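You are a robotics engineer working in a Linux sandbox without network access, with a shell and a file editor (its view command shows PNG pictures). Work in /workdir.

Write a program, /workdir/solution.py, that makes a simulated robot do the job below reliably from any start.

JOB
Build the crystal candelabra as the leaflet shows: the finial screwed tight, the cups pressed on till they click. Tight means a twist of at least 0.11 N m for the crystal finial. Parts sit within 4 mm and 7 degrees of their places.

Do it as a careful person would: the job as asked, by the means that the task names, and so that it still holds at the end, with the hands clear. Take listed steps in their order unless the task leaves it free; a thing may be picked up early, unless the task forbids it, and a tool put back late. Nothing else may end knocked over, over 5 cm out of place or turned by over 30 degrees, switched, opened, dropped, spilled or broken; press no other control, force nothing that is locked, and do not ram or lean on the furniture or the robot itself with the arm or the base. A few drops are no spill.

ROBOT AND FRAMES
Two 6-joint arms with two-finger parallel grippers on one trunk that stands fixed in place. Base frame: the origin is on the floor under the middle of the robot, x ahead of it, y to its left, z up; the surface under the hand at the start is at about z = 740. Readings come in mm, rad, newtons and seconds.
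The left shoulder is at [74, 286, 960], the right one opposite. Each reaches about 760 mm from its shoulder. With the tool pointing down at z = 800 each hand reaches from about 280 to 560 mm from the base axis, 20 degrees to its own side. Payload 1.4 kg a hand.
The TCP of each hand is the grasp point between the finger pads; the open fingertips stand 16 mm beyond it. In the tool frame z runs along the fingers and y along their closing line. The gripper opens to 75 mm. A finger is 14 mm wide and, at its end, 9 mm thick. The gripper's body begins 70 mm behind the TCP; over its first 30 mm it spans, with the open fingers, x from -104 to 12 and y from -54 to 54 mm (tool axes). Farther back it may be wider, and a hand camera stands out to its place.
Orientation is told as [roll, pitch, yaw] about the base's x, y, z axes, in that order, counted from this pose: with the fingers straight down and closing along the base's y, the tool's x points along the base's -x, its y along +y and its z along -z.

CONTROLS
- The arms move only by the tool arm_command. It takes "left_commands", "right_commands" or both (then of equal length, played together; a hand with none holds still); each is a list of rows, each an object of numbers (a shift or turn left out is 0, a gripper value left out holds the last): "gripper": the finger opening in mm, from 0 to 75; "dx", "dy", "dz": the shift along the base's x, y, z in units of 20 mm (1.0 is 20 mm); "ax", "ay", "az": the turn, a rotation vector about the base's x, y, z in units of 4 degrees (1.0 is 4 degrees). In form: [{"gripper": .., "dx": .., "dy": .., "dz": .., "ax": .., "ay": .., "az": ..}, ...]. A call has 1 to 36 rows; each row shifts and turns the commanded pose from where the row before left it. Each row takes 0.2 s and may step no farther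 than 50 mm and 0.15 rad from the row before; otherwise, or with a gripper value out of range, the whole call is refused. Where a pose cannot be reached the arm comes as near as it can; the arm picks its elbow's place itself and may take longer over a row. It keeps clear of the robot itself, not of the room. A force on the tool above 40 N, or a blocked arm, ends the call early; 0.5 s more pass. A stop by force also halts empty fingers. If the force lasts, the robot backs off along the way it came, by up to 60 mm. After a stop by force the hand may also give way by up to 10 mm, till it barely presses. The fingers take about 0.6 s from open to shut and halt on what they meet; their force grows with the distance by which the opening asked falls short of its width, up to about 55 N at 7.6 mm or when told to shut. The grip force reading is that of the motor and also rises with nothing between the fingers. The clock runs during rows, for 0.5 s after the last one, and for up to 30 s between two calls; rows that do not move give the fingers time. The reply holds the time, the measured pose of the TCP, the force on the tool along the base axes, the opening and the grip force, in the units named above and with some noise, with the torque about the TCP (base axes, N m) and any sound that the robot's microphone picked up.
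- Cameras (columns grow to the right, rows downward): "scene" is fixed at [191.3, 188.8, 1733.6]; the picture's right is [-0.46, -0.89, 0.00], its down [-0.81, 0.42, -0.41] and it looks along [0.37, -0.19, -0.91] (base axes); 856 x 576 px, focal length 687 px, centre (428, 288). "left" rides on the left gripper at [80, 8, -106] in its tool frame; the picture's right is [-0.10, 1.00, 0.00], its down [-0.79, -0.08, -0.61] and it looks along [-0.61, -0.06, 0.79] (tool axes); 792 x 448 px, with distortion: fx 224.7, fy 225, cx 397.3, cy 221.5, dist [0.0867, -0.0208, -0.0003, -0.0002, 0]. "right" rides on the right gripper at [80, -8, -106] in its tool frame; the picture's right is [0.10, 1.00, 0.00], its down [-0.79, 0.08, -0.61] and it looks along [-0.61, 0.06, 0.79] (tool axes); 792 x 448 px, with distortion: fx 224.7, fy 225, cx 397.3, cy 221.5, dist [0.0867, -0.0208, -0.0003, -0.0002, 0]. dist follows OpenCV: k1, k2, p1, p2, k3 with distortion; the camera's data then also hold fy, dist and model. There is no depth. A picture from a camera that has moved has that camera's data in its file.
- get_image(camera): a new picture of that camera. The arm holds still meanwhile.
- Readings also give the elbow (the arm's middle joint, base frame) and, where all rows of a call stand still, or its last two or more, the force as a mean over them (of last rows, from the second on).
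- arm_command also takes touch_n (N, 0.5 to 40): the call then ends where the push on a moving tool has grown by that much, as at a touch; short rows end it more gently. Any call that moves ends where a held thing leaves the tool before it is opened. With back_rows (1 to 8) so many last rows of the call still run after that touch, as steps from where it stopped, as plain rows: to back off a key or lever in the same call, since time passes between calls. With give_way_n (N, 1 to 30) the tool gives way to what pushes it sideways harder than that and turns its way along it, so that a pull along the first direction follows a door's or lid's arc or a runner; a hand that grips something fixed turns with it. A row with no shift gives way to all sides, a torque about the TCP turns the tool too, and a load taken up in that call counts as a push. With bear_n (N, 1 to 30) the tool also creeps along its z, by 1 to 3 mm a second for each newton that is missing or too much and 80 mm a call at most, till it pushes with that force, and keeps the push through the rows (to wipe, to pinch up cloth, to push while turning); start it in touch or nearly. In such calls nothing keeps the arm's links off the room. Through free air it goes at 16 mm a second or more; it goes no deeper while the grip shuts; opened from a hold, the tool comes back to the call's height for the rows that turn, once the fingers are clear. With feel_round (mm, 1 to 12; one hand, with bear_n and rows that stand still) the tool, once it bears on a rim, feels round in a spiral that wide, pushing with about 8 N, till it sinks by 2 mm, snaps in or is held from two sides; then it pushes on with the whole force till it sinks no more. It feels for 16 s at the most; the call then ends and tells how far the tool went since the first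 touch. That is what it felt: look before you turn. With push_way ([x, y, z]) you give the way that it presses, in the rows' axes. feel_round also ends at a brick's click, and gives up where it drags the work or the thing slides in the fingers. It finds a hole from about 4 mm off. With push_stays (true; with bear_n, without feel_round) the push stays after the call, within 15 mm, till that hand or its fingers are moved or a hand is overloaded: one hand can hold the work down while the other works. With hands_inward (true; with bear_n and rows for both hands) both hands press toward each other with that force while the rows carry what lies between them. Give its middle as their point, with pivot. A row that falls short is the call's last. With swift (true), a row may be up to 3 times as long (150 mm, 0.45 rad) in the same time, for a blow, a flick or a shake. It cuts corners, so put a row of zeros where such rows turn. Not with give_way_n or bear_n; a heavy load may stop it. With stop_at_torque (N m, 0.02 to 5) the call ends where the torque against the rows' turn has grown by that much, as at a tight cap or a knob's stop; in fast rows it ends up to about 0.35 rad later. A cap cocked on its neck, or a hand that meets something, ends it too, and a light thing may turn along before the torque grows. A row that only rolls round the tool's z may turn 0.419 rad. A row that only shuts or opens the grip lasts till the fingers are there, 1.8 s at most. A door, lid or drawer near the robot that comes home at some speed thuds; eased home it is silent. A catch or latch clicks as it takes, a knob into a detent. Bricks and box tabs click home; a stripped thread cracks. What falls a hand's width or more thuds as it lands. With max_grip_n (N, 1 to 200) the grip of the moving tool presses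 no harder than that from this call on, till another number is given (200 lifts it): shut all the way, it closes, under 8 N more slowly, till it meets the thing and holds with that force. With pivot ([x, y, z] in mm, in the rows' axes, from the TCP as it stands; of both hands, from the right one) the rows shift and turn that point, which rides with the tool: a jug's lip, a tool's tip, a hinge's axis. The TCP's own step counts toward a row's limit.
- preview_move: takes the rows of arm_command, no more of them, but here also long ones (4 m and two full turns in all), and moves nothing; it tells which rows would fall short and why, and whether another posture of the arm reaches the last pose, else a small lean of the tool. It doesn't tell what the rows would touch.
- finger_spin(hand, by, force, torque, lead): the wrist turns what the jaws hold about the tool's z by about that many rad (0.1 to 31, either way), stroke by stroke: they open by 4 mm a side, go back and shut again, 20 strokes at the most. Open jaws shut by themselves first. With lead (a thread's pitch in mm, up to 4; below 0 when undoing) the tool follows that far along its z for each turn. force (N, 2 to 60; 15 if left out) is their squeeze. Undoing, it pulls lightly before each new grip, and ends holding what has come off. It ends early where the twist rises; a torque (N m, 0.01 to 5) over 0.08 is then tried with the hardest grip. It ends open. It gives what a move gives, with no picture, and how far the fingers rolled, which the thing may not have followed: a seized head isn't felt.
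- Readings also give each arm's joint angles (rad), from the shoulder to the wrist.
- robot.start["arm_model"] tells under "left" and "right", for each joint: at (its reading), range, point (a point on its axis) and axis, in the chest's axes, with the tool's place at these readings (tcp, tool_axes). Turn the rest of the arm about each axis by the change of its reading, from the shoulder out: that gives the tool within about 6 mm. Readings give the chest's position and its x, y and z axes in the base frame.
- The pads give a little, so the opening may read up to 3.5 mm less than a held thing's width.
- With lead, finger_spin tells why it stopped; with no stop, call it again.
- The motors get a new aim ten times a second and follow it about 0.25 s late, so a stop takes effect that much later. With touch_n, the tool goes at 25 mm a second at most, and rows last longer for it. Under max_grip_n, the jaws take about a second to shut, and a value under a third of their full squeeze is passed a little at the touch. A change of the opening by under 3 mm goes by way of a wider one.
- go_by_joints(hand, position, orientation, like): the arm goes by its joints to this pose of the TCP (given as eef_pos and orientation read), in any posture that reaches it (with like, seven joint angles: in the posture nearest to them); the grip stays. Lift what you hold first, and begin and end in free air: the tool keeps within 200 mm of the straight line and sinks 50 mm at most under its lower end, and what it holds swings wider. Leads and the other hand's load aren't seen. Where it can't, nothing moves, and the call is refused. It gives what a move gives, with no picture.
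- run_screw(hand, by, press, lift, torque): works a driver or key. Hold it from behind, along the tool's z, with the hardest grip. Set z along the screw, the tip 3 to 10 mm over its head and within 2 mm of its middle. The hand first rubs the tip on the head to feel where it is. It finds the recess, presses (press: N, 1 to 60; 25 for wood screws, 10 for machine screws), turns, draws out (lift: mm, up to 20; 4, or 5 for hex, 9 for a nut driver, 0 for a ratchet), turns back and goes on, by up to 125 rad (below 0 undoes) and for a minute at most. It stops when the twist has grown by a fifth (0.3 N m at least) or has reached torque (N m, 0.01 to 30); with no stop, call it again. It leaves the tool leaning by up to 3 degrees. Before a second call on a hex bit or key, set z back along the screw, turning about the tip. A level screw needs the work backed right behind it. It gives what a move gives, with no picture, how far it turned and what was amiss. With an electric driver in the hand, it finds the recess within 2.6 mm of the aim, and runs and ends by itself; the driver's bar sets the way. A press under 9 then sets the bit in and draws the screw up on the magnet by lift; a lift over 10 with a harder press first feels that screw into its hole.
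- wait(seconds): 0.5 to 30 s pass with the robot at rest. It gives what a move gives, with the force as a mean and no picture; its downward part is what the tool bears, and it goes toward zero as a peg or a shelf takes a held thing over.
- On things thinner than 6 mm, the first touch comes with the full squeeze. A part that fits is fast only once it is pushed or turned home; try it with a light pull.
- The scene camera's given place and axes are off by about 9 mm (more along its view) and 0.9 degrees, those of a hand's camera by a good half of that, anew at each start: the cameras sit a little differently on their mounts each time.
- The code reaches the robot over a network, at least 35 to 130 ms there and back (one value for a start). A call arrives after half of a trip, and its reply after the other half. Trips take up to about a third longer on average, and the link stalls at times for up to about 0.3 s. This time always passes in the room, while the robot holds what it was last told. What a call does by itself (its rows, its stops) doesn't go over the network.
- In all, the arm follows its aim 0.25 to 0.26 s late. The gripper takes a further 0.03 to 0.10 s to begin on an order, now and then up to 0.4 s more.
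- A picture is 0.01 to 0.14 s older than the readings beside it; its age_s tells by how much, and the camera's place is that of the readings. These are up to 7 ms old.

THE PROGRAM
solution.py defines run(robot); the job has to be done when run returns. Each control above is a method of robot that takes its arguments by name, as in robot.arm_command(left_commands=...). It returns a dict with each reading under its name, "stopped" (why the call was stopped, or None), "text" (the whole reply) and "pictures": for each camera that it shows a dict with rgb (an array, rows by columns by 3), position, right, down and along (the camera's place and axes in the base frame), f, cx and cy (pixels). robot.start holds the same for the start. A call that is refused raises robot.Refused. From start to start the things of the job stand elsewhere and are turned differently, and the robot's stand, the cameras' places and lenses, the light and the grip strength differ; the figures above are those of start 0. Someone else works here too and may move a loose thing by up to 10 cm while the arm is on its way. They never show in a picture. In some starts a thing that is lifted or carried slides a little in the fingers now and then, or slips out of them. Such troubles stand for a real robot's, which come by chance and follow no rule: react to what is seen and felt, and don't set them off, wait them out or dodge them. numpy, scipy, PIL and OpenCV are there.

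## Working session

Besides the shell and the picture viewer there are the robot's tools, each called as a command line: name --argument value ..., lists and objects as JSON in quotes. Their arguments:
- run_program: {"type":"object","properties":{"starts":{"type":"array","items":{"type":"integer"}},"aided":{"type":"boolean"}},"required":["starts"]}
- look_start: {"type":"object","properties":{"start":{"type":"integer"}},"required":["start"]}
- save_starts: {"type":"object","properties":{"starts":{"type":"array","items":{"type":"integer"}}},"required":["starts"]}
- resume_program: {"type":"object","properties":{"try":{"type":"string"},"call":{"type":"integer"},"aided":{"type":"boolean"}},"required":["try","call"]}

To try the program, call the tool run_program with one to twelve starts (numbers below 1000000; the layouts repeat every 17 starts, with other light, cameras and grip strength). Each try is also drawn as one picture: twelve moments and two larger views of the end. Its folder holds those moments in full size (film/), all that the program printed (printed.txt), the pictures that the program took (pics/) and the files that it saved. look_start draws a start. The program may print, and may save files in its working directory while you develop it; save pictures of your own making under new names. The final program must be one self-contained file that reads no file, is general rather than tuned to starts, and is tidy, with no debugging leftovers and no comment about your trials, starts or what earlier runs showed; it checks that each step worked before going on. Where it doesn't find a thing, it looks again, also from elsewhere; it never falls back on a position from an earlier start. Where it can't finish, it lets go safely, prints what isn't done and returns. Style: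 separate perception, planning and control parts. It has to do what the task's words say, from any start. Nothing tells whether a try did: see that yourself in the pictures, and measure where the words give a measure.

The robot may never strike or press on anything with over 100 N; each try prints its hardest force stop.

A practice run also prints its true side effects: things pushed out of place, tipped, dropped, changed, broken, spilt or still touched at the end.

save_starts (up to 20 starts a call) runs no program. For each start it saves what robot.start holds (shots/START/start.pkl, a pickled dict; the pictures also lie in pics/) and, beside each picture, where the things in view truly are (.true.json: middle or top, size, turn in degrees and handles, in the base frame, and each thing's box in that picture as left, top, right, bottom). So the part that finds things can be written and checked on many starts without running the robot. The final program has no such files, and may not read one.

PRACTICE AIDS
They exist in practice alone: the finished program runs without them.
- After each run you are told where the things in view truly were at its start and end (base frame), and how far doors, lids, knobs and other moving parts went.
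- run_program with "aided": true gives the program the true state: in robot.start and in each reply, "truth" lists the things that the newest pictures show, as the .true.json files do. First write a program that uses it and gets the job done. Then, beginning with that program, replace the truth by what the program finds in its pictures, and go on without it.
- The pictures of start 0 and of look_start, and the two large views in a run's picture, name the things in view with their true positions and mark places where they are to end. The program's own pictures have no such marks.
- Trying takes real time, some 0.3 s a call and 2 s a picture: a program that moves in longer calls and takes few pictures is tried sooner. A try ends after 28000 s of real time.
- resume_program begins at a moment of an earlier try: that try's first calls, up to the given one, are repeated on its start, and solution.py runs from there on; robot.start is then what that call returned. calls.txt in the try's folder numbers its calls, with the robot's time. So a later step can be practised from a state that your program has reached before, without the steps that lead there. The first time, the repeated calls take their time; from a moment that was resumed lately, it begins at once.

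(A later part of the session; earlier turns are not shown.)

```bash
cd /workdir && cat src/10_geometry.py src/20_kit.py
```

```text
"""Builds the crystal candelabra: ball, spacer, barrel, crown, finial, drops, cups, candles.

Perception fits the outlines of the kit's shapes to the pictures of the two hand cameras.
That locates the cameras, the parts and whatever a hand holds in one common frame.
Planning picks the hand poses, and control moves the arms there and feels the parts home.
Lengths are in mm, angles in rad unless a name says otherwise, forces in N.
"""
import itertools

import cv2
import numpy as np
from scipy.spatial import ConvexHull
from scipy.spatial.transform import Rotation

# ======================================================================== geometry

UP = np.array([0.0, 0.0, 1.0])
FINGERS_DOWN = np.diag([-1.0, 1.0, -1.0])
DEG = np.pi / 180


def unit(v):
    v = np.asarray(v, float)
    return v / np.maximum(np.linalg.norm(v, axis=-1, keepdims=True), 1e-12)


def turn(rotvec):
    return cv2.Rodrigues(np.asarray(rotvec, float))[0]


def rotvec_of(rotation):
    return cv2.Rodrigues(np.ascontiguousarray(rotation))[0].ravel()


def pose(position=(0, 0, 0), rotation=None):
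    result = np.eye(4)
    result[:3, 3] = position
    if rotation is not None:
        result[:3, :3] = rotation
    return result


def upright(x, y, z, yaw=0.0):
    return pose((x, y, z), turn(UP * yaw))


def inverse(frame):
    return pose(-frame[:3, 3] @ frame[:3, :3], frame[:3, :3].T)


def place(frame, points):
    return np.asarray(points, float) @ frame[:3, :3].T + frame[:3, 3]


def unplace(frame, points):
    return (np.asarray(points, float) - frame[:3, 3]) @ frame[:3, :3]


def shifted(frame, shift):
    return pose(frame[:3, 3] + shift, frame[:3, :3])


def raised(frame, height):
    return shifted(frame, UP * height)


def drawn_back(frame, distance):
    return frame @ pose((0, 0, -distance))


def turned(frame, rotvec, about=None):
    about = frame[:3, 3] if about is None else about
    rotation = turn(rotvec)
    return pose(about + rotation @ (frame[:3, 3] - about), rotation @ frame[:3, :3])


def difference(a, b):
    """Shift and rotation vector that take pose b to pose a."""
    return np.r_[a[:3, 3] - b[:3, 3], rotvec_of(a[:3, :3] @ b[:3, :3].T)]


def stepped(frame, step):
    return shifted(turned(frame, step[3:]), step[:3])


def swing(a, b):
    """The shortest rotation vector from direction a to direction b."""
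    axis = np.cross(unit(a), unit(b))
    if np.linalg.norm(axis) < 1e-9 and np.dot(a, b) < 0:
        return np.pi * unit(np.cross(a, (0.6, 0.48, 0.64)))
    return unit(axis) * np.arctan2(np.linalg.norm(axis), unit(a) @ unit(b))


def yaw_of(frame):
    return np.arctan2(frame[1, 0], frame[0, 0])


def lean_of(frame):
    return np.arccos(np.clip(frame[2, 2], -1, 1))


def wrapped(angle, period=2 * np.pi):
    return (angle + period / 2) % period - period / 2


def heading(angle):
    return np.array([np.cos(angle), np.sin(angle), 0.0])


def first(pair):
    return pair[0]


def spread(start, end, spacing):
    """Fractions along a line at about that spacing, and the points there."""
    count = int(np.clip(np.linalg.norm(end - start) / spacing, 1, 120))
    share = (np.arange(count) + 0.5) / count
    return start + share[:, None] * (end - start)


class Lathe:
    """A solid of revolution. Its profile (radius, height) runs from below round the outside."""

    def __init__(self, profile, colour=None, slack=0.15, creases=(), at=(0, 0, 0), axis=UP,
                 hollow=False):
        self.profile = np.array(profile, float)
        self.colour, self.slack, self.hollow = colour, slack, hollow
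        self.crease = np.isin(np.arange(1, len(profile) - 1), creases)
        self.frame = pose(at, turn(swing(UP, axis)))
        self.run = np.diff(self.profile, axis=0)
        self.normal = unit(self.run[:, ::-1] * (1, -1))
        low, high = self.profile[:, 1].min(), self.profile[:, 1].max()
        self.centre = place(self.frame, (0, 0, (low + high) / 2))
        self.radius = np.hypot(self.profile[:, 0].max(), (high - low) / 2)

    def outline(self, eye, spacing):
        """Points of the visible edges, their tangents, and outward directions (0 at creases)."""
        eye = unplace(self.frame, eye)
        r, z = self.profile.T
        count = int(np.clip(2 * np.pi * r.max() / spacing, 8, 140))
        angle = (np.arange(count) + 0.5) * 2 * np.pi / count
        radial = np.c_[np.cos(angle), np.sin(angle), np.zeros(count)]
        nr, nz = self.normal.T
        level = nr * r[:-1] - nz * (eye[2] - z[:-1])
        facing = nr[:, None] * (radial @ eye) > level[:, None]
        convex = self.run[:-1, 0] * self.run[1:, 1] > self.run[:-1, 1] * self.run[1:, 0]
        rim = (facing[:-1] != facing[1:]) & convex[:, None]
        crease = facing[:-1] & facing[1:] & self.crease[:, None]
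        thinned = np.arange(count) % np.maximum(1, r.max() // np.maximum(r[1:-1], 1))[:, None] == 0
        i, k = np.nonzero((rim | crease) & thinned)
        mean = self.normal[i] + self.normal[i + 1]
        points = [radial[k] * r[i + 1, None] + UP * z[i + 1, None]]
        tangents = [np.cross(UP, radial[k])]
        outward = [(radial[k] * mean[:, :1] + UP * mean[:, 1:]) * rim[i, k, None]]
        away, bearing = np.hypot(eye[0], eye[1]), np.arctan2(eye[1], eye[0])
        for i in np.nonzero((np.abs(level) < nr * away) & (self.run[:, 1] > 0.6 * spacing))[0]:
            for side in (-1, 1):
                out = heading(bearing + side * np.arccos(level[i] / (nr[i] * away)))
                start, end = out * r[i] + UP * z[i], out * r[i + 1] + UP * z[i + 1]
                points.append(spread(start, end, spacing))
                tangents.append(np.tile(unit(end - start), (len(points[-1]), 1)))
                outward.append(np.tile(out, (len(points[-1]), 1)))
        rotation = self.frame[:3, :3].T
        return (place(self.frame, np.vstack(points)), np.vstack(tangents) @ rotation,
                np.vstack(outward) @ rotation)

    def hides(self, eye, points, grow):
        """Which sight lines from the eye to the points pass through the solid."""
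        eye = unplace(self.frame, eye)
        ray = unplace(self.frame, points) - eye
        wall = self.run[:, 1] > 0.3
        r, z = self.profile[:-1][wall].T[:, :, None]
        dr, dz = self.run[wall].T[:, :, None]
        rise = np.where(np.abs(ray[:, 2]) < 1e-6, 1e-6, ray[:, 2])
        inset = min(grow, 0) * np.minimum(dz, 1) / 2
        a, b = (z - inset - eye[2]) / rise, (z + dz + inset - eye[2]) / rise
        first, last = np.maximum(np.minimum(a, b), 0), np.minimum(np.maximum(a, b), 1)
        slope = dr / dz
        r0 = r + slope * (eye[2] - z) + grow * np.hypot(1, slope)
        r1 = slope * rise
        square = ray[:, 0] ** 2 + ray[:, 1] ** 2 - r1 ** 2
        linear = ray[:, :2] @ eye[:2] - r0 * r1
        nearest = np.clip(-linear / np.maximum(square, 1e-9), first, last)
        inside = np.zeros(first.shape, bool)
        for t in (first, last, nearest):
            inside |= (np.hypot(eye[0] + t * ray[:, 0], eye[1] + t * ray[:, 1]) < r0 + t * r1)
        return (inside & (first < last)).any(axis=0)

    def skin(self, count=10):
        """Points spread over the surface."""
        ring = np.array([heading(2 * np.pi * k / count) for k in range(count)])
        steps = np.vstack([self.profile] + [spread(a, b, 8.0) for a, b in
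                                            zip(self.profile, self.profile[1:])])
        ring = ring[:1] * 0 if self.profile[:, 0].max() < 3.5 else ring
        points = steps[:, None, :1] * ring + steps[:, None, 1:] * UP
        return place(self.frame, points.reshape(-1, 3))


class Hull:
    """A convex solid. Edges lists the pairs of corners to look for; all rims if left out."""

    hollow = False

    def __init__(self, corners, colour=None, slack=0.15, edges=None):
        self.corners = np.array(corners, float)
        self.colour, self.slack = colour, slack
        hull = ConvexHull(self.corners)
        self.planes = hull.equations
        self.edges = [(*np.delete(face, k), i, j)
                      for i, face in enumerate(hull.simplices)
                      for k, j in enumerate(hull.neighbors[i])
                      if i < j and self.planes[i, :3] @ self.planes[j, :3] < 0.9999]
        self.lines = {tuple(sorted(np.delete(face, k))) for face in hull.simplices for k in range(3)}
        if edges is not None:
            wanted = [set(edge) for edge in edges]
            self.edges = [edge for edge in self.edges if set(edge[:2]) in wanted]
        self.centre = self.corners.mean(axis=0)
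        self.radius = np.linalg.norm(self.corners - self.centre, axis=1).max()

    def outline(self, eye, spacing):
        facing = self.planes @ np.r_[eye, 1] > 0
        points, tangents, outward = ([np.zeros((0, 3))] for _ in range(3))
        for a, b, i, j in self.edges:
            if facing[i] != facing[j]:
                start, end = self.corners[a], self.corners[b]
                points.append(spread(start, end, spacing))
                tangents.append(np.tile(unit(end - start), (len(points[-1]), 1)))
                mean = self.planes[i, :3] + self.planes[j, :3]
                outward.append(np.tile(mean, (len(points[-1]), 1)))
        return np.vstack(points), np.vstack(tangents), np.vstack(outward)

    def hides(self, eye, points, grow):
        gap = (self.planes @ np.r_[eye, 1] - grow)[:, None]
        closing = self.planes[:, :3] @ (eye - points).T
        t = gap / np.where(np.abs(closing) < 1e-9, 1e-9, closing)
        entry = np.where(closing >= 0, t, 0).max(axis=0)
        return np.maximum(entry, 0) < np.minimum(np.where(closing < 0, t, 1).min(axis=0), 1)

    def skin(self):
        lines = [spread(self.corners[a], self.corners[b], 14.0) for a, b in self.lines]
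        return np.vstack([self.corners] + lines)

    def distance(self, points):
        """A lower bound of the points' distance from the solid, negative inside it."""
        return (points @ self.planes[:, :3].T + self.planes[:, 3]).max(axis=1)


class Wire:
    """A run of edges through the points, which hides nothing. Outward points off the thing."""

    hollow = True

    def __init__(self, points, outward, colour=None, slack=0.1):
        self.points, self.outward = np.array(points, float), outward
        self.colour, self.slack = colour, slack
        self.centre = self.points.mean(axis=0)

    def outline(self, eye, spacing):
        runs = [(spread(a, b, spacing), unit(b - a)) for a, b in zip(self.points, self.points[1:])]
        points = np.vstack([points for points, _ in runs])
        tangents = np.vstack([np.tile(tangent, (len(points), 1)) for points, tangent in runs])
        return points, tangents, np.tile(self.outward, (len(points), 1))


def block(x, y, z, colour=None, slack=0.15, edges=None):
    return Hull([(a, b, c) for c in z for b in y for a in x], colour, slack, edges)


def prism(radius, low, high):
    return Hull([heading(k * np.pi / 6) * radius * 1.035 + UP * z for k in range(12)
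                 for z in (low, high)])


def tube(start, end, radius, colour=None, slack=0.3):
    run = np.subtract(end, start)
    return Lathe([(radius, 0), (radius, np.linalg.norm(run))], colour, slack, at=start, axis=run)


class Body:
    """A rigid thing made of solids. Its pose is kept relative to the body that bears it.

    It is fixed if it can't come off that body any more.
    """

    def __init__(self, name, solids=(), world=None, parent=None, kind=None):
        self.name, self.solids, self.parent, self.kind = name, list(solids), parent, kind
        self.doubt, self.fixed = np.zeros(6), False
        self.world = np.eye(4) if world is None else world

    @property
    def world(self):
        return self.local if self.parent is None else self.parent.world @ self.local

    @world.setter
    def world(self, frame):
        self.local = frame if self.parent is None else inverse(self.parent.world) @ frame

    @property
    def position(self):
        return self.world[:3, 3]

    def rest_on(self, parent, local=None):
        world = self.world
        self.parent = parent
        self.world = world if local is None else parent.world @ local

    def lineage(self):
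        return [self] + (self.parent.lineage() if self.parent else [])


# ========================================================== the kit and the grippers


class Kind:
    """A kind of part: its shape, standing on the origin, and how a hand holds it.

    The fingers close on its axis at grip_height, grip_depth beyond the TCP. Its width there is
    width. In the kit it stands shelf above the mat and sunk deep in the rack. Rests lists the
    leans, in degrees, at which it can stay on the mat.
    """

    def __init__(self, name, solids, count=1, width=0.0, grip_height=0.0, grip_depth=4.0,
                 squeeze=40.0, shelf=0.0, sunk=0.0, yaw_period=None, weight=0.0, rests=(0,)):
        self.name, self.solids, self.count, self.width = name, solids, count, width
        self.grip_height, self.grip_depth, self.squeeze = grip_height, grip_depth, squeeze
        self.shelf, self.sunk, self.yaw_period, self.weight = shelf, sunk, yaw_period, weight
        self.rests = np.array(rests) * DEG
        self.skin = np.vstack([solid.skin() for solid in solids])
        self.radius = np.linalg.norm(self.skin[:, :2], axis=1).max()
        self.height = self.skin[:, 2].max()
        self.envelope = [prism(self.radius, 0, self.height)]

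    def body(self, world):
        return Body(self.name, self.solids, world, kind=self)

    def resting(self, lean):
        """Its pose on a floor, with its middle over the origin and its top leaning towards x."""
        frame = pose(rotation=turn((0, lean, 0))) @ pose(-UP * self.height / 2)
        return raised(frame, -place(frame, self.skin)[:, 2].min())

    def flipped(self, frame):
        return frame @ pose(UP * self.height, turn((0, np.pi, 0)))


PAN_RADIUS, PAN_HEIGHT, PIN_HEIGHT = 85.0, 26.4, 32.7
RING_RADIUS, RING_HEIGHT = 62.0, 31.0
COLLAR_HEIGHT, ROD_HEIGHT, SOCKET_DEPTH = 34.5, 180.0, 20.0
THREAD_PITCH, THREAD_LENGTH = 1.0, 5.5
MAT_SIZE, MAT_THICKNESS = np.array([295.7, 696.0]), 8.0
TABLE_HEIGHT = 745.0


def crown_solids():
    solids = [Lathe([(0, 0), (12.6, 0), (12.6, 43.5), (0, 43.5)], 'gold')]
    arm = [(10, 16), (37.8, 4.6), (58.8, 4.1), (77.9, 8.9), (87.7, 22.7)]
    branch = [(10, 11.9), (29.9, 16.3), (51.5, 28.2)]
    for quarter in range(4):
        out, between = heading(quarter * np.pi / 2), heading((quarter + 0.5) * np.pi / 2)
        solids += [
            Lathe([(0, 24.9), (17.4, 24.9), (17.4, PAN_HEIGHT), (0, PAN_HEIGHT)], 'gold',
                  at=out * PAN_RADIUS),
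            Lathe([(2.8, PAN_HEIGHT), (2.8, PIN_HEIGHT), (0, PIN_HEIGHT)], slack=0.3,
                  at=out * PAN_RADIUS),
            Lathe([(0, 25.1), (10.2, 25.1), (10.2, RING_HEIGHT), (0, RING_HEIGHT)], 'gold',
                  at=between * RING_RADIUS)]
        for way, line, radius in ((out, arm, 3.4), (between, branch, 2.2)):
            points = [way * r + UP * z for r, z in line]
            solids += [tube(a, b, radius, 'gold') for a, b in zip(points, points[1:])]
    return solids


MAT_CORNERS = np.array([(1, -1, 0), (1, 1, 0), (-1, 1, 0), (-1, -1, 0)]) * np.r_[MAT_SIZE / 2, 0]
MAT = [Wire([a, b], unit(a + b), 'felt', 0.2) for a, b in zip(MAT_CORNERS, np.roll(MAT_CORNERS, 1, 0))]
RACK = Kind('rack', [
    block((-15.8, 15.8), (-106, 106), (60.1, 69.9), 'wood'),
    block((-15.8, 96.3), (-106, 106), (0, 8.3), 'wood'),
    block((-15.8, 15.8), (-106, -96.8), (8.3, 60.1), 'wood'),
    block((-15.8, 15.8), (96.8, 106), (8.3, 60.1), 'wood'),
    block((52.8, 96.3), (-106, 106), (8.3, 31.5), 'wood')], yaw_period=2 * np.pi)
FOOT = Kind('foot', [
    Lathe([(0, 0), (60, 0), (60, 13.7), (56.5, 16.2), (52.7, 18.5), (16.9, 24.9),
           (11.7, COLLAR_HEIGHT), (0, COLLAR_HEIGHT)], 'gold'),
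    Lathe([(2.9, COLLAR_HEIGHT), (2.9, 168), (2.7, 168), (2.7, 178), (1.6, ROD_HEIGHT),
           (0, ROD_HEIGHT)])])
BALL = Kind('crystal ball bead', [
    Lathe([(0, 0), (10.7, 0), (19.6, 10.3), (19.6, 23.7), (10.7, 34), (0, 34)], 'pale', 0.5)],
    width=39, grip_height=17, squeeze=25, rests=(0, 49, 90))
SPACER = Kind('rhinestone spacer', [
    Lathe([(0, 0), (14.1, 0), (14.1, 13), (5, 13), (0, 13)], 'pale', 0.3, creases=(2, 3))],
    width=28.5, grip_height=10, grip_depth=11, squeeze=25, rests=(0, 90))
BARREL = Kind('pink barrel bead', [
    Lathe([(0, 0), (9.7, 0), (14.1, 12.4), (14.1, 31.6), (9.7, 44), (0, 44)], 'pink', 0.3)],
    width=28, grip_height=22, squeeze=25, rests=(0, 90))
CROWN = Kind('crown', crown_solids(), width=25, grip_height=37, grip_depth=7, yaw_period=np.pi / 2,
             weight=1.8)
FINIAL = Kind('crystal finial', [
    Lathe([(0, 0), (10.7, 0), (8.8, 16.8)], 'gold'),
    Lathe([(8.8, 16.8), (14.6, 20), (14.6, 32), (8.4, 39), (0, 39)], 'pale', 0.6)],
    width=29.5, grip_height=26, rests=(0, 90, 180))
DROP = Kind('pink crystal drop', [
    Lathe([(0, 0), (4.5, 17.2), (3.2, 58.1)], 'pink', 0.3),
    Lathe([(0, 58.1), (9.1, 58.1), (9.1, 69.5), (4.5, 74), (0, 74)], 'pale', 0.3)],
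    count=4, width=18, grip_height=68, grip_depth=11, shelf=12, sunk=58, rests=(84,))
CUP = Kind('candle cup', [
    Lathe([(0, 0), (10.8, 0), (14.5, 11.3), (14.5, 32), (12.1, 32), (0, 32)], 'pale', 0.25,
          creases=(3, 4))], count=4, width=29, grip_height=21, rests=(0, 90, 180))
CANDLE = Kind('white taper candle', [
    Lathe([(0, 0), (10.6, 0), (10.6, 101.9), (4.8, 110), (0, 110)], 'pale')],
    count=4, width=21, grip_height=58, shelf=8, sunk=24, rests=(0, 90))
BEADS = (BALL, SPACER, BARREL)
LEAFLET_ORDER = BEADS + (CROWN, FINIAL, DROP, CUP, CANDLE)


class Seat:
    """A place for one part of a kind on the thing that bears it.

    The part's base enters depth above its place. Tilts lists the hand's tilts, the best first.
    """

    def __init__(self, kind, bearer, local, depth, tilts=()):
        self.kind, self.bearer, self.local, self.depth = kind, bearer, local, depth
        self.tilts = np.array(tilts) * DEG

    def frame(self, height=0.0):
        return self.bearer.world @ raised(self.local, height)

    def point(self, height=0.0):
        return self.frame(height)[:3, 3]

    def height_of(self, part):
        return unplace(self.frame(), part.position)[2]


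def leaflet_seats(foot, crown):
    seats, height = [], COLLAR_HEIGHT
    for kind in BEADS + (CROWN, FINIAL):
        tilts = {CROWN: (35, 40, 30), FINIAL: (40, 35, 45)}.get(kind, (45, 40, 35, 30))
        seats.append(Seat(kind, foot, upright(0, 0, height, 2 * DEG), ROD_HEIGHT - height, tilts))
        height += kind.height
    for quarter in range(4):
        pan = heading(quarter * np.pi / 2) * PAN_RADIUS + UP * PAN_HEIGHT
        ring = heading((quarter + 0.5) * np.pi / 2) * RING_RADIUS + UP * RING_HEIGHT
        socket = pan + UP * (CUP.height - SOCKET_DEPTH)
        seats += [Seat(DROP, crown, pose(ring - UP * DROP.sunk), DROP.sunk, (35, 40, 30, 45, 25)),
                  Seat(CUP, crown, pose(pan), PIN_HEIGHT - PAN_HEIGHT, (30, 35, 25, 40, 45)),
                  Seat(CANDLE, crown, pose(socket), SOCKET_DEPTH, (50, 55, 45, 60, 40))]
    return seats


def rack_holes(rack):
    return [Seat(kind, rack, pose((x, y, kind.shelf)), kind.sunk)
            for kind, x in ((DROP, 0.0), (CANDLE, 75.0)) for y in (-82.5, -27.5, 27.5, 82.5)]


FULL_OPENING = 75.0
FINGERTIPS = np.array([(7, 0, 16), (-8, 0, 14)])


class Gripper(Body):
    """A hand with its fingers and its camera. Its frame is the tool frame."""

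    def __init__(self, side, world, camera_world):
        super().__init__(side, [block((-104, 14), (-54, 54), (-100, -62), slack=None),
                                block((-80, -8), (-36, 36), (-290, -100), slack=None),
                                block((-8, 58), (-16, 16), (-130, -110), slack=None)], world)
        self.camera = Body('camera', [block((-22, 22), (-16, 16), (-32, 3), slack=None)],
                           camera_world, self)
        self.stated_mount = self.camera.local
        self.fingers = [Body('finger', self._finger(sign), parent=self) for sign in (1, -1)]
        self.rail = Body('rail', [Wire([(2.1, y if side == 'right' else -y, -71.2) for y in (2, 20)],
                                       UP, 'dark')], world, self)
        self.open_to(FULL_OPENING)

    @staticmethod
    def _finger(sign):
        mirror = np.array([1, sign, 1])
        corners = [(x, y, z) for x, thick, z in ((7, 7, 16), (-8, 7, 14), (7, 25, -50), (7, 25, -70),
                                                 (-82, 25, -70)) for y in (0, thick)]
        edges = (([(5.5, 3, 14.8), (5.8, 7.4, -11), (6.4, 22.2, -48.1)], (0, 1, 0)),
                 ([(-7, -0.1, 13.2), (-17.3, -0.1, 2), (-36.2, 1.1, -19.4)], (0, -1, 0)),
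                 ([(5.6, 0.2, 15.8), (5.6, 2.6, 15.8)], (0, 0, 1)))
        return [Hull(corners * mirror, slack=None)] + [
            Wire(points * mirror, outward * mirror, 'dark') for points, outward in edges]

    def open_to(self, width):
        for finger, sign in zip(self.fingers, (1, -1)):
            finger.local = pose((0, sign * width / 2, 0))

    @property
    def pieces(self):
        return [self, self.camera] + self.fingers

    def shells(self, width):
        """The hand's hulls, each with its pose in the tool frame. The camera's comes first."""
        return ([(self.camera.local, self.camera.solids[0])]
                + [(np.eye(4), hull) for hull in self.solids]
                + [(pose((0, sign * width / 2, 0)), finger.solids[0])
                   for finger, sign in zip(self.fingers, (1, -1))])

    def skin(self, width):
        return np.vstack([place(frame, hull.skin()) for frame, hull in self.shells(width)])
```

```bash
cd /workdir && cat src/30_fit.py src/35_find.py
```

```text
# ====================================================================== perception


# How much it counts against an edge that the same colour goes on beyond it.
SAME_COLOUR = {'dark': 0.97, 'pale': 0.3}


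def step_up(value, low, high):
    return np.clip((value - low) / (high - low), 0, 1)


class View:
    """One picture, with the body that stands for its camera and those that cover part of it."""

    def __init__(self, picture, camera):
        self.camera, self.covers = camera, []
        self.rgb = picture['rgb'].astype(np.float32)
        self.size = np.array(self.rgb.shape[1::-1])
        self.focal = np.array([picture['f'], picture.get('fy', picture['f'])])
        self.middle = np.array([picture['cx'], picture['cy']]) - 0.5
        self.lens = np.array(picture.get('dist', np.zeros(5)), float)
        self.colours = self._classify()

    def _classify(self):
        """For each of the kit's colours, how well each pixel matches it, from 0 to 1.

        Odd is whatever stands out from its surroundings.
        """
        smooth = cv2.GaussianBlur(self.rgb, (0, 0), 0.6) + 3
        red, green, blue = np.moveaxis(np.log(smooth), 2, 0)
        warm, purple, light = red - blue, (red + blue) / 2 - green, smooth.max(axis=2)
        pale = (light < 245) & (np.abs(purple) < 0.12) & (warm < 0.4) & (warm > -0.15)
        pale &= light >= np.percentile(light[pale], 75) if pale.any() else False
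        white = np.median(light[pale]) if pale.any() else 180.0
        if pale.any():
            warm = warm - np.clip(np.median(warm[pale]), 0.05, 0.3)
            purple = purple - np.clip(np.median(purple[pale]), -0.08, 0.03)
        glare = step_up(light, 235, 250)
        black = step_up(light / white, 0.2, 0.13)
        felt = step_up(purple, 0.1, 0.2) * step_up(warm, 0.3, 0.15) * step_up(warm, -0.6, -0.45)
        dim = step_up(light / white, 0.55, 0.4) * step_up(np.abs(warm), 0.4, 0.25) * (1 - felt)
        coarse = cv2.resize(np.uint8(self.rgb), None, fx=0.25, fy=0.25, interpolation=cv2.INTER_AREA)
        around = cv2.resize(cv2.medianBlur(coarse, 19), tuple(self.size)).astype(np.float32)
        return {
            'odd': step_up(np.abs(np.log((smooth + 7) / (around + 10))).max(axis=2), 0.08, 0.25),
            'felt': felt,
            'gold': np.maximum(step_up(warm, 0.45, 0.7) * step_up(purple, 0.08, 0.0), 0.4 * glare),
            'wood': step_up(warm, 0.25, 0.45) * step_up(purple, 0.12, 0.04),
            'pink': step_up(purple, 0.2, 0.32) * step_up(warm, 0.15, 0.3),
            'dark': np.maximum(dim, black),
            'pale': step_up(purple, 0.22, 0.12) * step_up(warm, 0.5, 0.3),
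        }

    def project(self, points):
        """Pixels of world points; far outside the picture for points beyond the lens's field."""
        local = unplace(self.camera.world, points)
        depth = np.maximum(local[..., 2], 1e-3)
        x, y = local[..., 0] / depth, local[..., 1] / depth
        square = x * x + y * y
        k1, k2, p1, p2 = self.lens[:4]
        gain = 1 + square * (k1 + k2 * square)
        pixels = np.stack([x * gain + 2 * p1 * x * y + p2 * (square + 2 * x * x),
                           y * gain + 2 * p2 * x * y + p1 * (square + 2 * y * y)], -1)
        return np.where(square[..., None] < 3.3, pixels * self.focal + self.middle, -1e4)

    def pixel_rates(self, points):
        """How the pixels change with the points: an array of 2 x 3 matrices."""
        base = self.project(points)
        return np.stack([self.project(points + 0.01 * axis) - base for axis in np.eye(3)], -1) * 100

    def rays(self, pixels):
        matrix = np.array([[self.focal[0], 0, self.middle[0]], [0, self.focal[1], self.middle[1]],
                           [0, 0, 1]])
        flat = cv2.undistortPointsIter(np.array(pixels, float).reshape(-1, 1, 2), matrix, self.lens,
                                       None, None, (cv2.TERM_CRITERIA_COUNT, 20, 0))[:, 0]
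        return np.c_[flat, np.ones(len(flat))] @ self.camera.world[:3, :3].T

    def on_level(self, pixels, height):
        rays = self.rays(pixels)
        eye = self.camera.position
        return eye + rays * ((height - eye[2]) / np.minimum(rays[:, 2], -1e-3))[:, None]

    def shows(self, pixels, border=3):
        return ((pixels > border) & (pixels < self.size - 1 - border)).all(axis=-1)

    def read(self, image, pixels):
        """The image's values at the pixels, an array of rows by columns by 2."""
        pixels = pixels.astype(np.float32)
        return cv2.remap(image, pixels[..., 0], pixels[..., 1], cv2.INTER_LINEAR,
                         borderMode=cv2.BORDER_REPLICATE)

    def hidden(self, points, bodies, owners=None):
        bodies = [None if body is self.camera else body for body in [*bodies, *self.covers]]
        return behind(self.camera.position, points, bodies, owners)


def behind(viewpoint, points, bodies, owners=None):
    """Which of the points lie behind one of the bodies. Owners tells whose point each is."""
    hidden = np.zeros(len(points), bool)
    distance = np.linalg.norm(points - viewpoint, axis=1)
    for index, body in enumerate(bodies):
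        if body is None:
            continue
        frame = body.world
        eye, local = unplace(frame, viewpoint), unplace(frame, points)
        rays = (local - eye) / distance[:, None]
        own = owners == index if owners is not None else np.zeros(len(points), bool)
        for solid in body.solids:
            if solid.hollow:
                continue
            offset = solid.centre - eye
            along = np.clip(rays @ offset, 0, distance)
            near = offset @ offset - 2 * along * (rays @ offset) + along ** 2
            near = (near < (solid.radius + 3) ** 2) & ~hidden
            for chosen, grow in ((near & own, -0.3), (near & ~own, 1.2)):
                if chosen.any():
                    ends = local[chosen] - rays[chosen] * (1.0 if grow < 0 else 6.0)
                    hidden[chosen] = solid.hides(eye, ends, grow)
    return hidden


class Outline:
    """The edges that a view should show of the bodies, as points with normals in the picture."""

    def __init__(self, view, bodies, others=(), spacing=3.5, clear=False):
        self.view, self.bodies = view, list(bodies)
        rows, self.solids = [np.zeros((0, 11))], []
        for index, body in enumerate(self.bodies):
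            frame = body.world
            eye = unplace(frame, view.camera.position)
            for solid in body.solids:
                if solid.slack is None:
                    continue
                away = max(np.linalg.norm(solid.centre - eye), 60)
                parts = solid.outline(eye, spacing * away / view.focal[0])
                labels = np.tile((index, len(self.solids)), (len(parts[0]), 1))
                self.solids.append(solid)
                rows.append(np.c_[place(frame, parts[0]), parts[1] @ frame[:3, :3].T,
                                  parts[2] @ frame[:3, :3].T, labels])
        rows = np.vstack(rows)
        rows = rows[view.shows(view.project(rows[:, :3]))]
        if not clear:
            rows = rows[~view.hidden(rows[:, :3], self.bodies + list(others), rows[:, 9])]
        self.points, self.owner, self.solid = rows[:, :3], *rows[:, 9:].T.astype(int)
        self.pixels, rates = view.project(self.points), view.pixel_rates(self.points)
        self.normal = unit(np.einsum('nij,nj->ni', rates, rows[:, 3:6])[:, ::-1] * (1, -1))
        self.rate = np.einsum('ni,nij->nj', self.normal, rates)
        side = np.einsum('nj,nj->n', self.rate, rows[:, 6:9])
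        self.normal[side < 0] *= -1
        self.rate[side < 0] *= -1
        self.rim = side != 0
        slack = np.array([self.solids[k].slack for k in self.solid])
        self.noise = np.hypot(0.4, slack * np.linalg.norm(self.rate, axis=1))
        self.colour = np.array([self.solids[k].colour or '' for k in self.solid])
        self.frames = [body.world for body in self.bodies]

    def evidence(self, reach):
        """Offsets along the normals, and how much each looks like the edge that is sought."""
        offsets = np.arange(-reach - 1, reach + 1.01, 0.5)
        if not len(self.points):
            return offsets[2:-2], *np.zeros((2, 0, len(offsets) - 4))
        line = self.pixels[:, None] + offsets[:, None] * self.normal[:, None]
        beside = 1.3 * self.normal[:, None, ::-1] * (1, -1)
        profile = sum(self.view.read(self.view.rgb, line + k * beside) for k in (-1, 0, 1)) / 3
        change = np.linalg.norm(profile[:, 3:] - profile[:, :-3], axis=2)
        contrast = (change[:, 1:] + change[:, :-1]) / 2
        level = 5 + 0.06 * profile[:, 2:-2].mean(axis=2)
        trust = contrast ** 2 / (contrast ** 2 + level ** 2)
        trust *= np.sqrt(contrast / (contrast.max(axis=1, keepdims=True) + 1e-6))
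        line = line[:, 2:-2]
        for colour, match in self.view.colours.items():
            chosen = (self.colour == colour) & self.rim
            if chosen.any():
                depth = 1.8 * self.normal[chosen, None]
                inside = self.view.read(match, line[chosen] - depth)
                outside = self.view.read(match, line[chosen] + depth)
                trust[chosen] *= (0.1 + 0.9 * inside) * (1 - SAME_COLOUR.get(colour, 0.6) * outside * inside)
        return offsets[2:-2], contrast, trust * self.view.shows(line, 1)

    def search(self, reach, keep=4):
        """Finds the best few edges across each point."""
        offsets, contrast, trust = self.evidence(reach)
        before, here, after = contrast[:, :-2], contrast[:, 1:-1], contrast[:, 2:]
        trust = trust[:, 1:-1] * ((here > before) & (here >= after))
        peak = offsets[1:-1] + 0.25 * (before - after) / np.minimum(before - 2 * here + after, -1e-6)
        best = np.argsort(-trust, axis=1)[:, :keep]
        self.found = np.clip(np.take_along_axis(peak, best, 1), -reach, reach)
        self.trust = np.take_along_axis(trust, best, 1)

    def misfit(self, blur):
        """With the bodies where they are now: the points, their pixel errors and their weights."""
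        points = self.points.copy()
        for index, body in enumerate(self.bodies):
            chosen = self.owner == index
            points[chosen] = place(body.world @ inverse(self.frames[index]), points[chosen])
        moved = np.einsum('ni,ni->n', self.view.project(points) - self.pixels, self.normal)
        errors = self.found - moved[:, None]
        odds = self.trust * np.exp(-0.5 * errors ** 2 / (blur ** 2 + self.noise[:, None] ** 2))
        total = odds.sum(axis=1) + 1e-12
        return points, (odds * errors).sum(axis=1) / total, total / (total + 0.15)

    def jacobian(self, points, body):
        """How the points' pixels move across the edges with a step of the body."""
        sign = np.array([body in other.lineage() for other in self.bodies], float)[self.owner]
        sign -= body in self.view.camera.lineage()
        return sign[:, None] * np.c_[self.rate, np.cross(points - body.position, self.rate)]

    def settle(self):
        """Notes how well the picture bears out each point, with the bodies where they are now."""
        self.weights = self.misfit(0.6)[2]

    def quality(self):
        return self.weights.sum() / (len(self.weights) + 1)

    def support(self, body):
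        """The share of the body's expected edges that the picture bears out, and their number."""
        weights = self.weights[self.owner == self.bodies.index(body)]
        return (weights.mean() if len(weights) else 0.0), len(weights)


def freedom(shift, lean_deg=0.0, yaw_deg=0.0, lift=None):
    """How far a body may be from where it is thought to be, as one standard deviation."""
    lift = shift if lift is None else lift
    return np.maximum([shift, shift, lift, lean_deg * DEG, lean_deg * DEG, yaw_deg * DEG], 1e-5)


def fit(views, bodies, loose, reaches=(7, 3), others=(), clear=False):
    """Moves the loose bodies until the outlines match the views. Returns the outlines.

    The others only hide things. With clear, nothing does.
    """
    start = {body: body.local for body in loose}
    prior = np.concatenate(list(loose.values())) ** -2.0
    for reach in reaches:
        outlines = [Outline(view, bodies, others, clear=clear) for view in views]
        for outline in outlines:
            outline.search(reach)
        for blur in np.geomspace(reach / 2, max(reach / 8, 0.5), 6):
            drift = [difference(body.world, (body.parent.world if body.parent else np.eye(4))
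                                @ start[body]) for body in loose]
            matrix, vector = np.diag(prior), -prior * np.concatenate(drift)
            for outline in outlines:
                points, errors, weights = outline.misfit(blur)
                jacobian = np.hstack([outline.jacobian(points, body) for body in loose])
                weighted = jacobian.T * weights / (3 * outline.noise ** 2 + blur ** 2)
                matrix += weighted @ jacobian
                vector += weighted @ errors
            steps = np.linalg.solve(matrix, vector).reshape(-1, 6)
            for body, step in sorted(zip(loose, steps), key=lambda pair: -len(pair[0].lineage())):
                body.world = stepped(body.world, step)
    for body, deviation in zip(loose, np.sqrt(np.diag(np.linalg.inv(matrix))).reshape(-1, 6)):
        body.doubt = deviation
    for outline in outlines:
        outline.settle()
    return outlines


def verdict(outlines, body):
    """1 if the views show the body, -1 if they show that it is not there, 0 if they can't tell."""
    shares, counts = np.array([outline.support(body) for outline in outlines]).T
    if counts.sum() < 16:
        return 0
    usual = np.array([outline.quality() for outline in outlines])
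    ratio = shares @ counts / (usual @ counts)
    return 1 if ratio > 0.72 else -1 if ratio < 0.58 else 0


def choose_guess(views, body, guesses, slack, others):
    """Fits the body from each guess at its pose, leaves it at the best and returns its support.

    The first guess is the expected one. It stands unless another is clearly better.
    """
    results = []
    for guess in guesses:
        body.local = guess
        support = mean_support(fit(views, [body], {body: slack}, (9, 4), others), body)
        results.append((support + 0.04 * (not results), body.local))
        if results[0][0] > 0.72:
            break
    support, body.local = max(results, key=first)
    return support
def mean_support(outlines, body):
    """How well all the views together bear the body out, from 0 to 1."""
    shares, counts = np.array([outline.support(body) for outline in outlines]).T
    return shares @ counts / (counts.sum() + 8)


def calibrate_mount(gripper, views):
    """Finds where the camera truly sits on the hand, from the outlines of the open fingers."""
    camera, marks = gripper.camera, gripper.fingers + [gripper.rail]
    stated, results = gripper.stated_mount, []
    for x, z in ((0, 0), (-7, 0), (7, 0), (0, -9), (0, 9), (-7, 9), (7, 9), (-7, -9), (7, -9)):
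        camera.local = shifted(stated, (x, 0, z))
        outlines = fit(views, marks, {camera: freedom(6, 0.4, 0.4)}, (40, 20, 10, 4), clear=True)
        results.append((min(mean_support(outlines, mark) for mark in marks), camera.local))
    camera.local = pose(max(results, key=first)[1][:3, 3], stated[:3, :3])
    outlines = fit(views, marks, {camera: freedom(6, 0.4, 0.4)}, (5, 3), clear=True)
    return min(mean_support(outlines, finger) for finger in gripper.fingers)


def rough_mat(views, height):
    """The pose at which a mat of its size covers the most felt in the views, or None."""
    points = []
    for view in views:
        mask = cv2.morphologyEx(np.uint8(view.colours['felt'] > 0.6), cv2.MORPH_OPEN, np.ones((5, 5)))
        rows, columns = np.nonzero(mask[::3, ::3])
        if len(rows):
            points.append(view.on_level(3 * np.c_[columns, rows], height)[:, :2])
    if sum(map(len, points)) < 300:
        return None
    points, cell, best = np.vstack(points), 8.0, (0, None)
    middle, bins = np.median(points, axis=0), np.arange(-75.5, 76) * cell
    for yaw in np.arange(-90, 90, 3) * DEG:
        axes = turn(UP * yaw)[:2, :2]
        felt = np.float32(np.histogram2d(*((points - middle) @ axes).T, bins)[0] > 0)
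        cover = cv2.GaussianBlur(cv2.blur(felt, tuple(int(n) for n in MAT_SIZE[::-1] / cell)), (0, 0), 2)
        if cover.max() > best[0]:
            centre = (np.array(np.unravel_index(cover.argmax(), cover.shape)) - 75) * cell
            best = (cover.max(), upright(*middle + axes @ centre, height, yaw))
    return best[1]


def sweep(view, body, places, blind, tolerance):
    """For the body shifted to each place: how many of its rim's points the view bears out,
    and how many it should show."""
    found, expected = np.zeros((2, len(places)))
    home = body.world
    tiles = np.unique(np.round(places[:, :2] / 80), axis=0, return_inverse=True)[1].ravel()
    for tile in np.unique(tiles):
        chosen = np.nonzero(tiles == tile)[0]
        body.world = pose(places[chosen].mean(axis=0), home[:3, :3])
        outline = Outline(view, [body], spacing=4, clear=len(body.solids) < 3)
        rim = np.nonzero(outline.rim & (outline.colour != ''))[0]
        rim = rim[::len(rim) // 70 + 1]
        if not len(rim):
            continue
        pixels = view.project(outline.points[rim] + (places[chosen] - body.position)[:, None])
        across = outline.normal[rim] * (1 + tolerance * np.linalg.norm(outline.rate[rim], axis=1))[:, None]
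        inner, outer = view.read(view.rgb, pixels - across), view.read(view.rgb, pixels + across)
        contrast = ((inner - outer) ** 2).sum(axis=2)
        trust = contrast / (contrast + (8 + 0.1 * inner.mean(axis=2)) ** 2)
        for colour in set(outline.colour[rim]):
            mine = outline.colour[rim] == colour
            inside = view.read(view.colours[colour], (pixels - across)[:, mine])
            outside = view.read(view.colours[colour], (pixels + across)[:, mine])
            trust[:, mine] *= inside * (1 - 0.7 * outside)
        seen = view.shows(pixels) * (1 - view.read(blind, pixels))
        found[chosen], expected[chosen] = (trust * seen).sum(axis=1), seen.sum(axis=1)
    body.world = home
    return found, expected


def blind_spots(view, bodies):
    """An image that is 1 where one of the bodies stands before the mat."""
    step = 4
    pixels = np.stack(np.meshgrid(*(np.arange(0, n, step) + 1.5 for n in view.size)), -1)
    ends = view.camera.position + 2000 * unit(view.rays(pixels))
    hidden = view.hidden(ends, bodies).reshape(pixels.shape[:2])
    return cv2.resize(np.float32(hidden), tuple(view.size))


def coverage(views, blinds, marks, places):
    """For the marks, points with a colour each, shifted to each place: the share that show it."""
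    found, expected = np.zeros((2, len(places)))
    for view, blind in zip(views, blinds):
        for point, colour in marks:
            pixels = view.project(places + point)
            u, v = np.clip(pixels.round(), 0, view.size - 1).astype(int).T
            seen = view.shows(pixels) * (1 - blind[v, u])
            found += seen * view.colours[colour][v, u]
            expected += seen
    return found / (expected + 0.25 * len(marks))


def marks_in(kind, frame, count):
    marks = [(point, solid.colour) for solid in kind.solids if solid.colour
             for point in place(frame, solid.centre + 0.6 * (solid.skin() - solid.centre))]
    return [marks[int(i)] for i in np.linspace(0, len(marks) - 1, count + 2)[1:-1]]


def grid_step(kind):
    return float(np.clip(kind.radius / 15, 3, 7))


def grid(kind, floor, area):
    """Places on the floor, within a half length and a half width of its origin."""
    x, y = np.meshgrid(*(np.arange(-half, half, grid_step(kind)) for half in area))
    return place(floor, np.c_[x.ravel(), y.ravel(), np.zeros(x.size)])


def attitudes(kind, lean):
    """The poses that a thing of the kind can have over a place, with that lean."""
    if np.sin(lean) > 0.1:
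        yaws = np.arange(0, 2 * np.pi, 10 / kind.height)
    else:
        yaws = np.arange(0, kind.yaw_period or 1e-6, grid_step(kind) / kind.radius)
    return [upright(0, 0, 0, yaw) @ kind.resting(lean) for yaw in yaws]


def likely_poses(views, blinds, kind, places, frames):
    """Of a kind's poses over the places, those that suit the views best, each with its score."""
    if len(frames) > 1:
        main = max(kind.solids, key=lambda solid: solid.radius) if kind is FINIAL else kind.solids[0]
        middle = UP * place(frames[0], main.centre)[2]
        fitting = coverage(views, blinds, [(middle, main.colour)], places)
        if main.colour == 'pale':
            fitting *= coverage(views, blinds, [(middle, 'odd')], places)
        places = places[np.argsort(-fitting)[:700]]
    count = 24 if kind.yaw_period else 8
    covered = np.array([coverage(views, blinds, marks_in(kind, frame, count), places)
                        for frame in frames])
    least = 0.22 if kind.sunk else 0.3
    if len(frames) > 1:
        least = np.sort(covered, axis=None)[-40 if kind.yaw_period else -3000]
    guesses = []
    for frame, likely in zip(frames, covered >= least):
        if likely.any():
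            origins = places[likely] + frame[:3, 3]
            found, expected = np.sum([sweep(view, kind.body(frame), origins, blind,
                                            0.55 * grid_step(kind))
                                      for view, blind in zip(views, blinds)], axis=0)
            scores = found / (expected + 12)
            guesses += [(scores[i], pose(origins[i], frame[:3, :3])) for i in np.argsort(-scores)[:900]]
    return sorted(guesses, key=first, reverse=True)


def alike(kind, a, b):
    """Whether two poses of a thing are too close to be worth trying both."""
    apart = place(a, UP * kind.height / 2) - place(b, UP * kind.height / 2)
    return np.linalg.norm(apart) < np.clip(kind.radius, 14, 40) and a[:3, 2] @ b[:3, 2] > 0.9


def candidates(views, blinds, kind, places, others, lean=0.0):
    """Bodies of the kind, with that lean on one of the places, each with how well it is seen."""
    frames = attitudes(kind, lean)
    results, tried = [], []
    for score, frame in likely_poses(views, blinds, kind, places, frames):
        if len(results) >= 3 * kind.count + 4 or score < 0.12:
            break
        if not any(alike(kind, frame, other) for other in tried):
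            body = kind.body(frame)
            slack = freedom(grid_step(kind), 0, 5 * (len(frames) > 1), lift=0)
            outlines = fit(views, [body], {body: slack}, (6, 3), others)
            results.append(((score + mean_support(outlines, body)) / 2, body))
            tried += [frame, body.world]
    return results


def slips_of(part):
    """Poses in the hand that a part may have after sliding down or swinging between the pads."""
    hand = part.parent.world
    moves = ((4, 0), (8, 0), (12, 0), (17, 0), (23, 0), (0, 8), (0, -8), (0, 18), (0, -18), (8, 8), (8, -8))
    return [inverse(hand) @ raised(turned(part.world, hand[:3, 1] * swung * DEG, hand[:3, 3]), -slid)
            for slid, swung in moves]


def topplings_of(part):
    """Other poses in which a part on the floor could be resting at the same place."""
    kind, axis = part.kind, part.world[:3, 2]
    middle = place(part.world, UP * kind.height / 2)
    floor = upright(*middle[:2], place(part.world, kind.skin)[:, 2].min(), np.arctan2(axis[1], axis[0]))
    if kind.height > 4 * kind.radius:
        return [turned(part.world, UP * np.pi, middle)]
    return [floor @ upright(0, 0, 0, yaw) @ kind.resting(lean) for lean in kind.rests
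            for yaw in np.arange(0, 360 if np.sin(lean) > 0.1 else 1, 45) * DEG]
```

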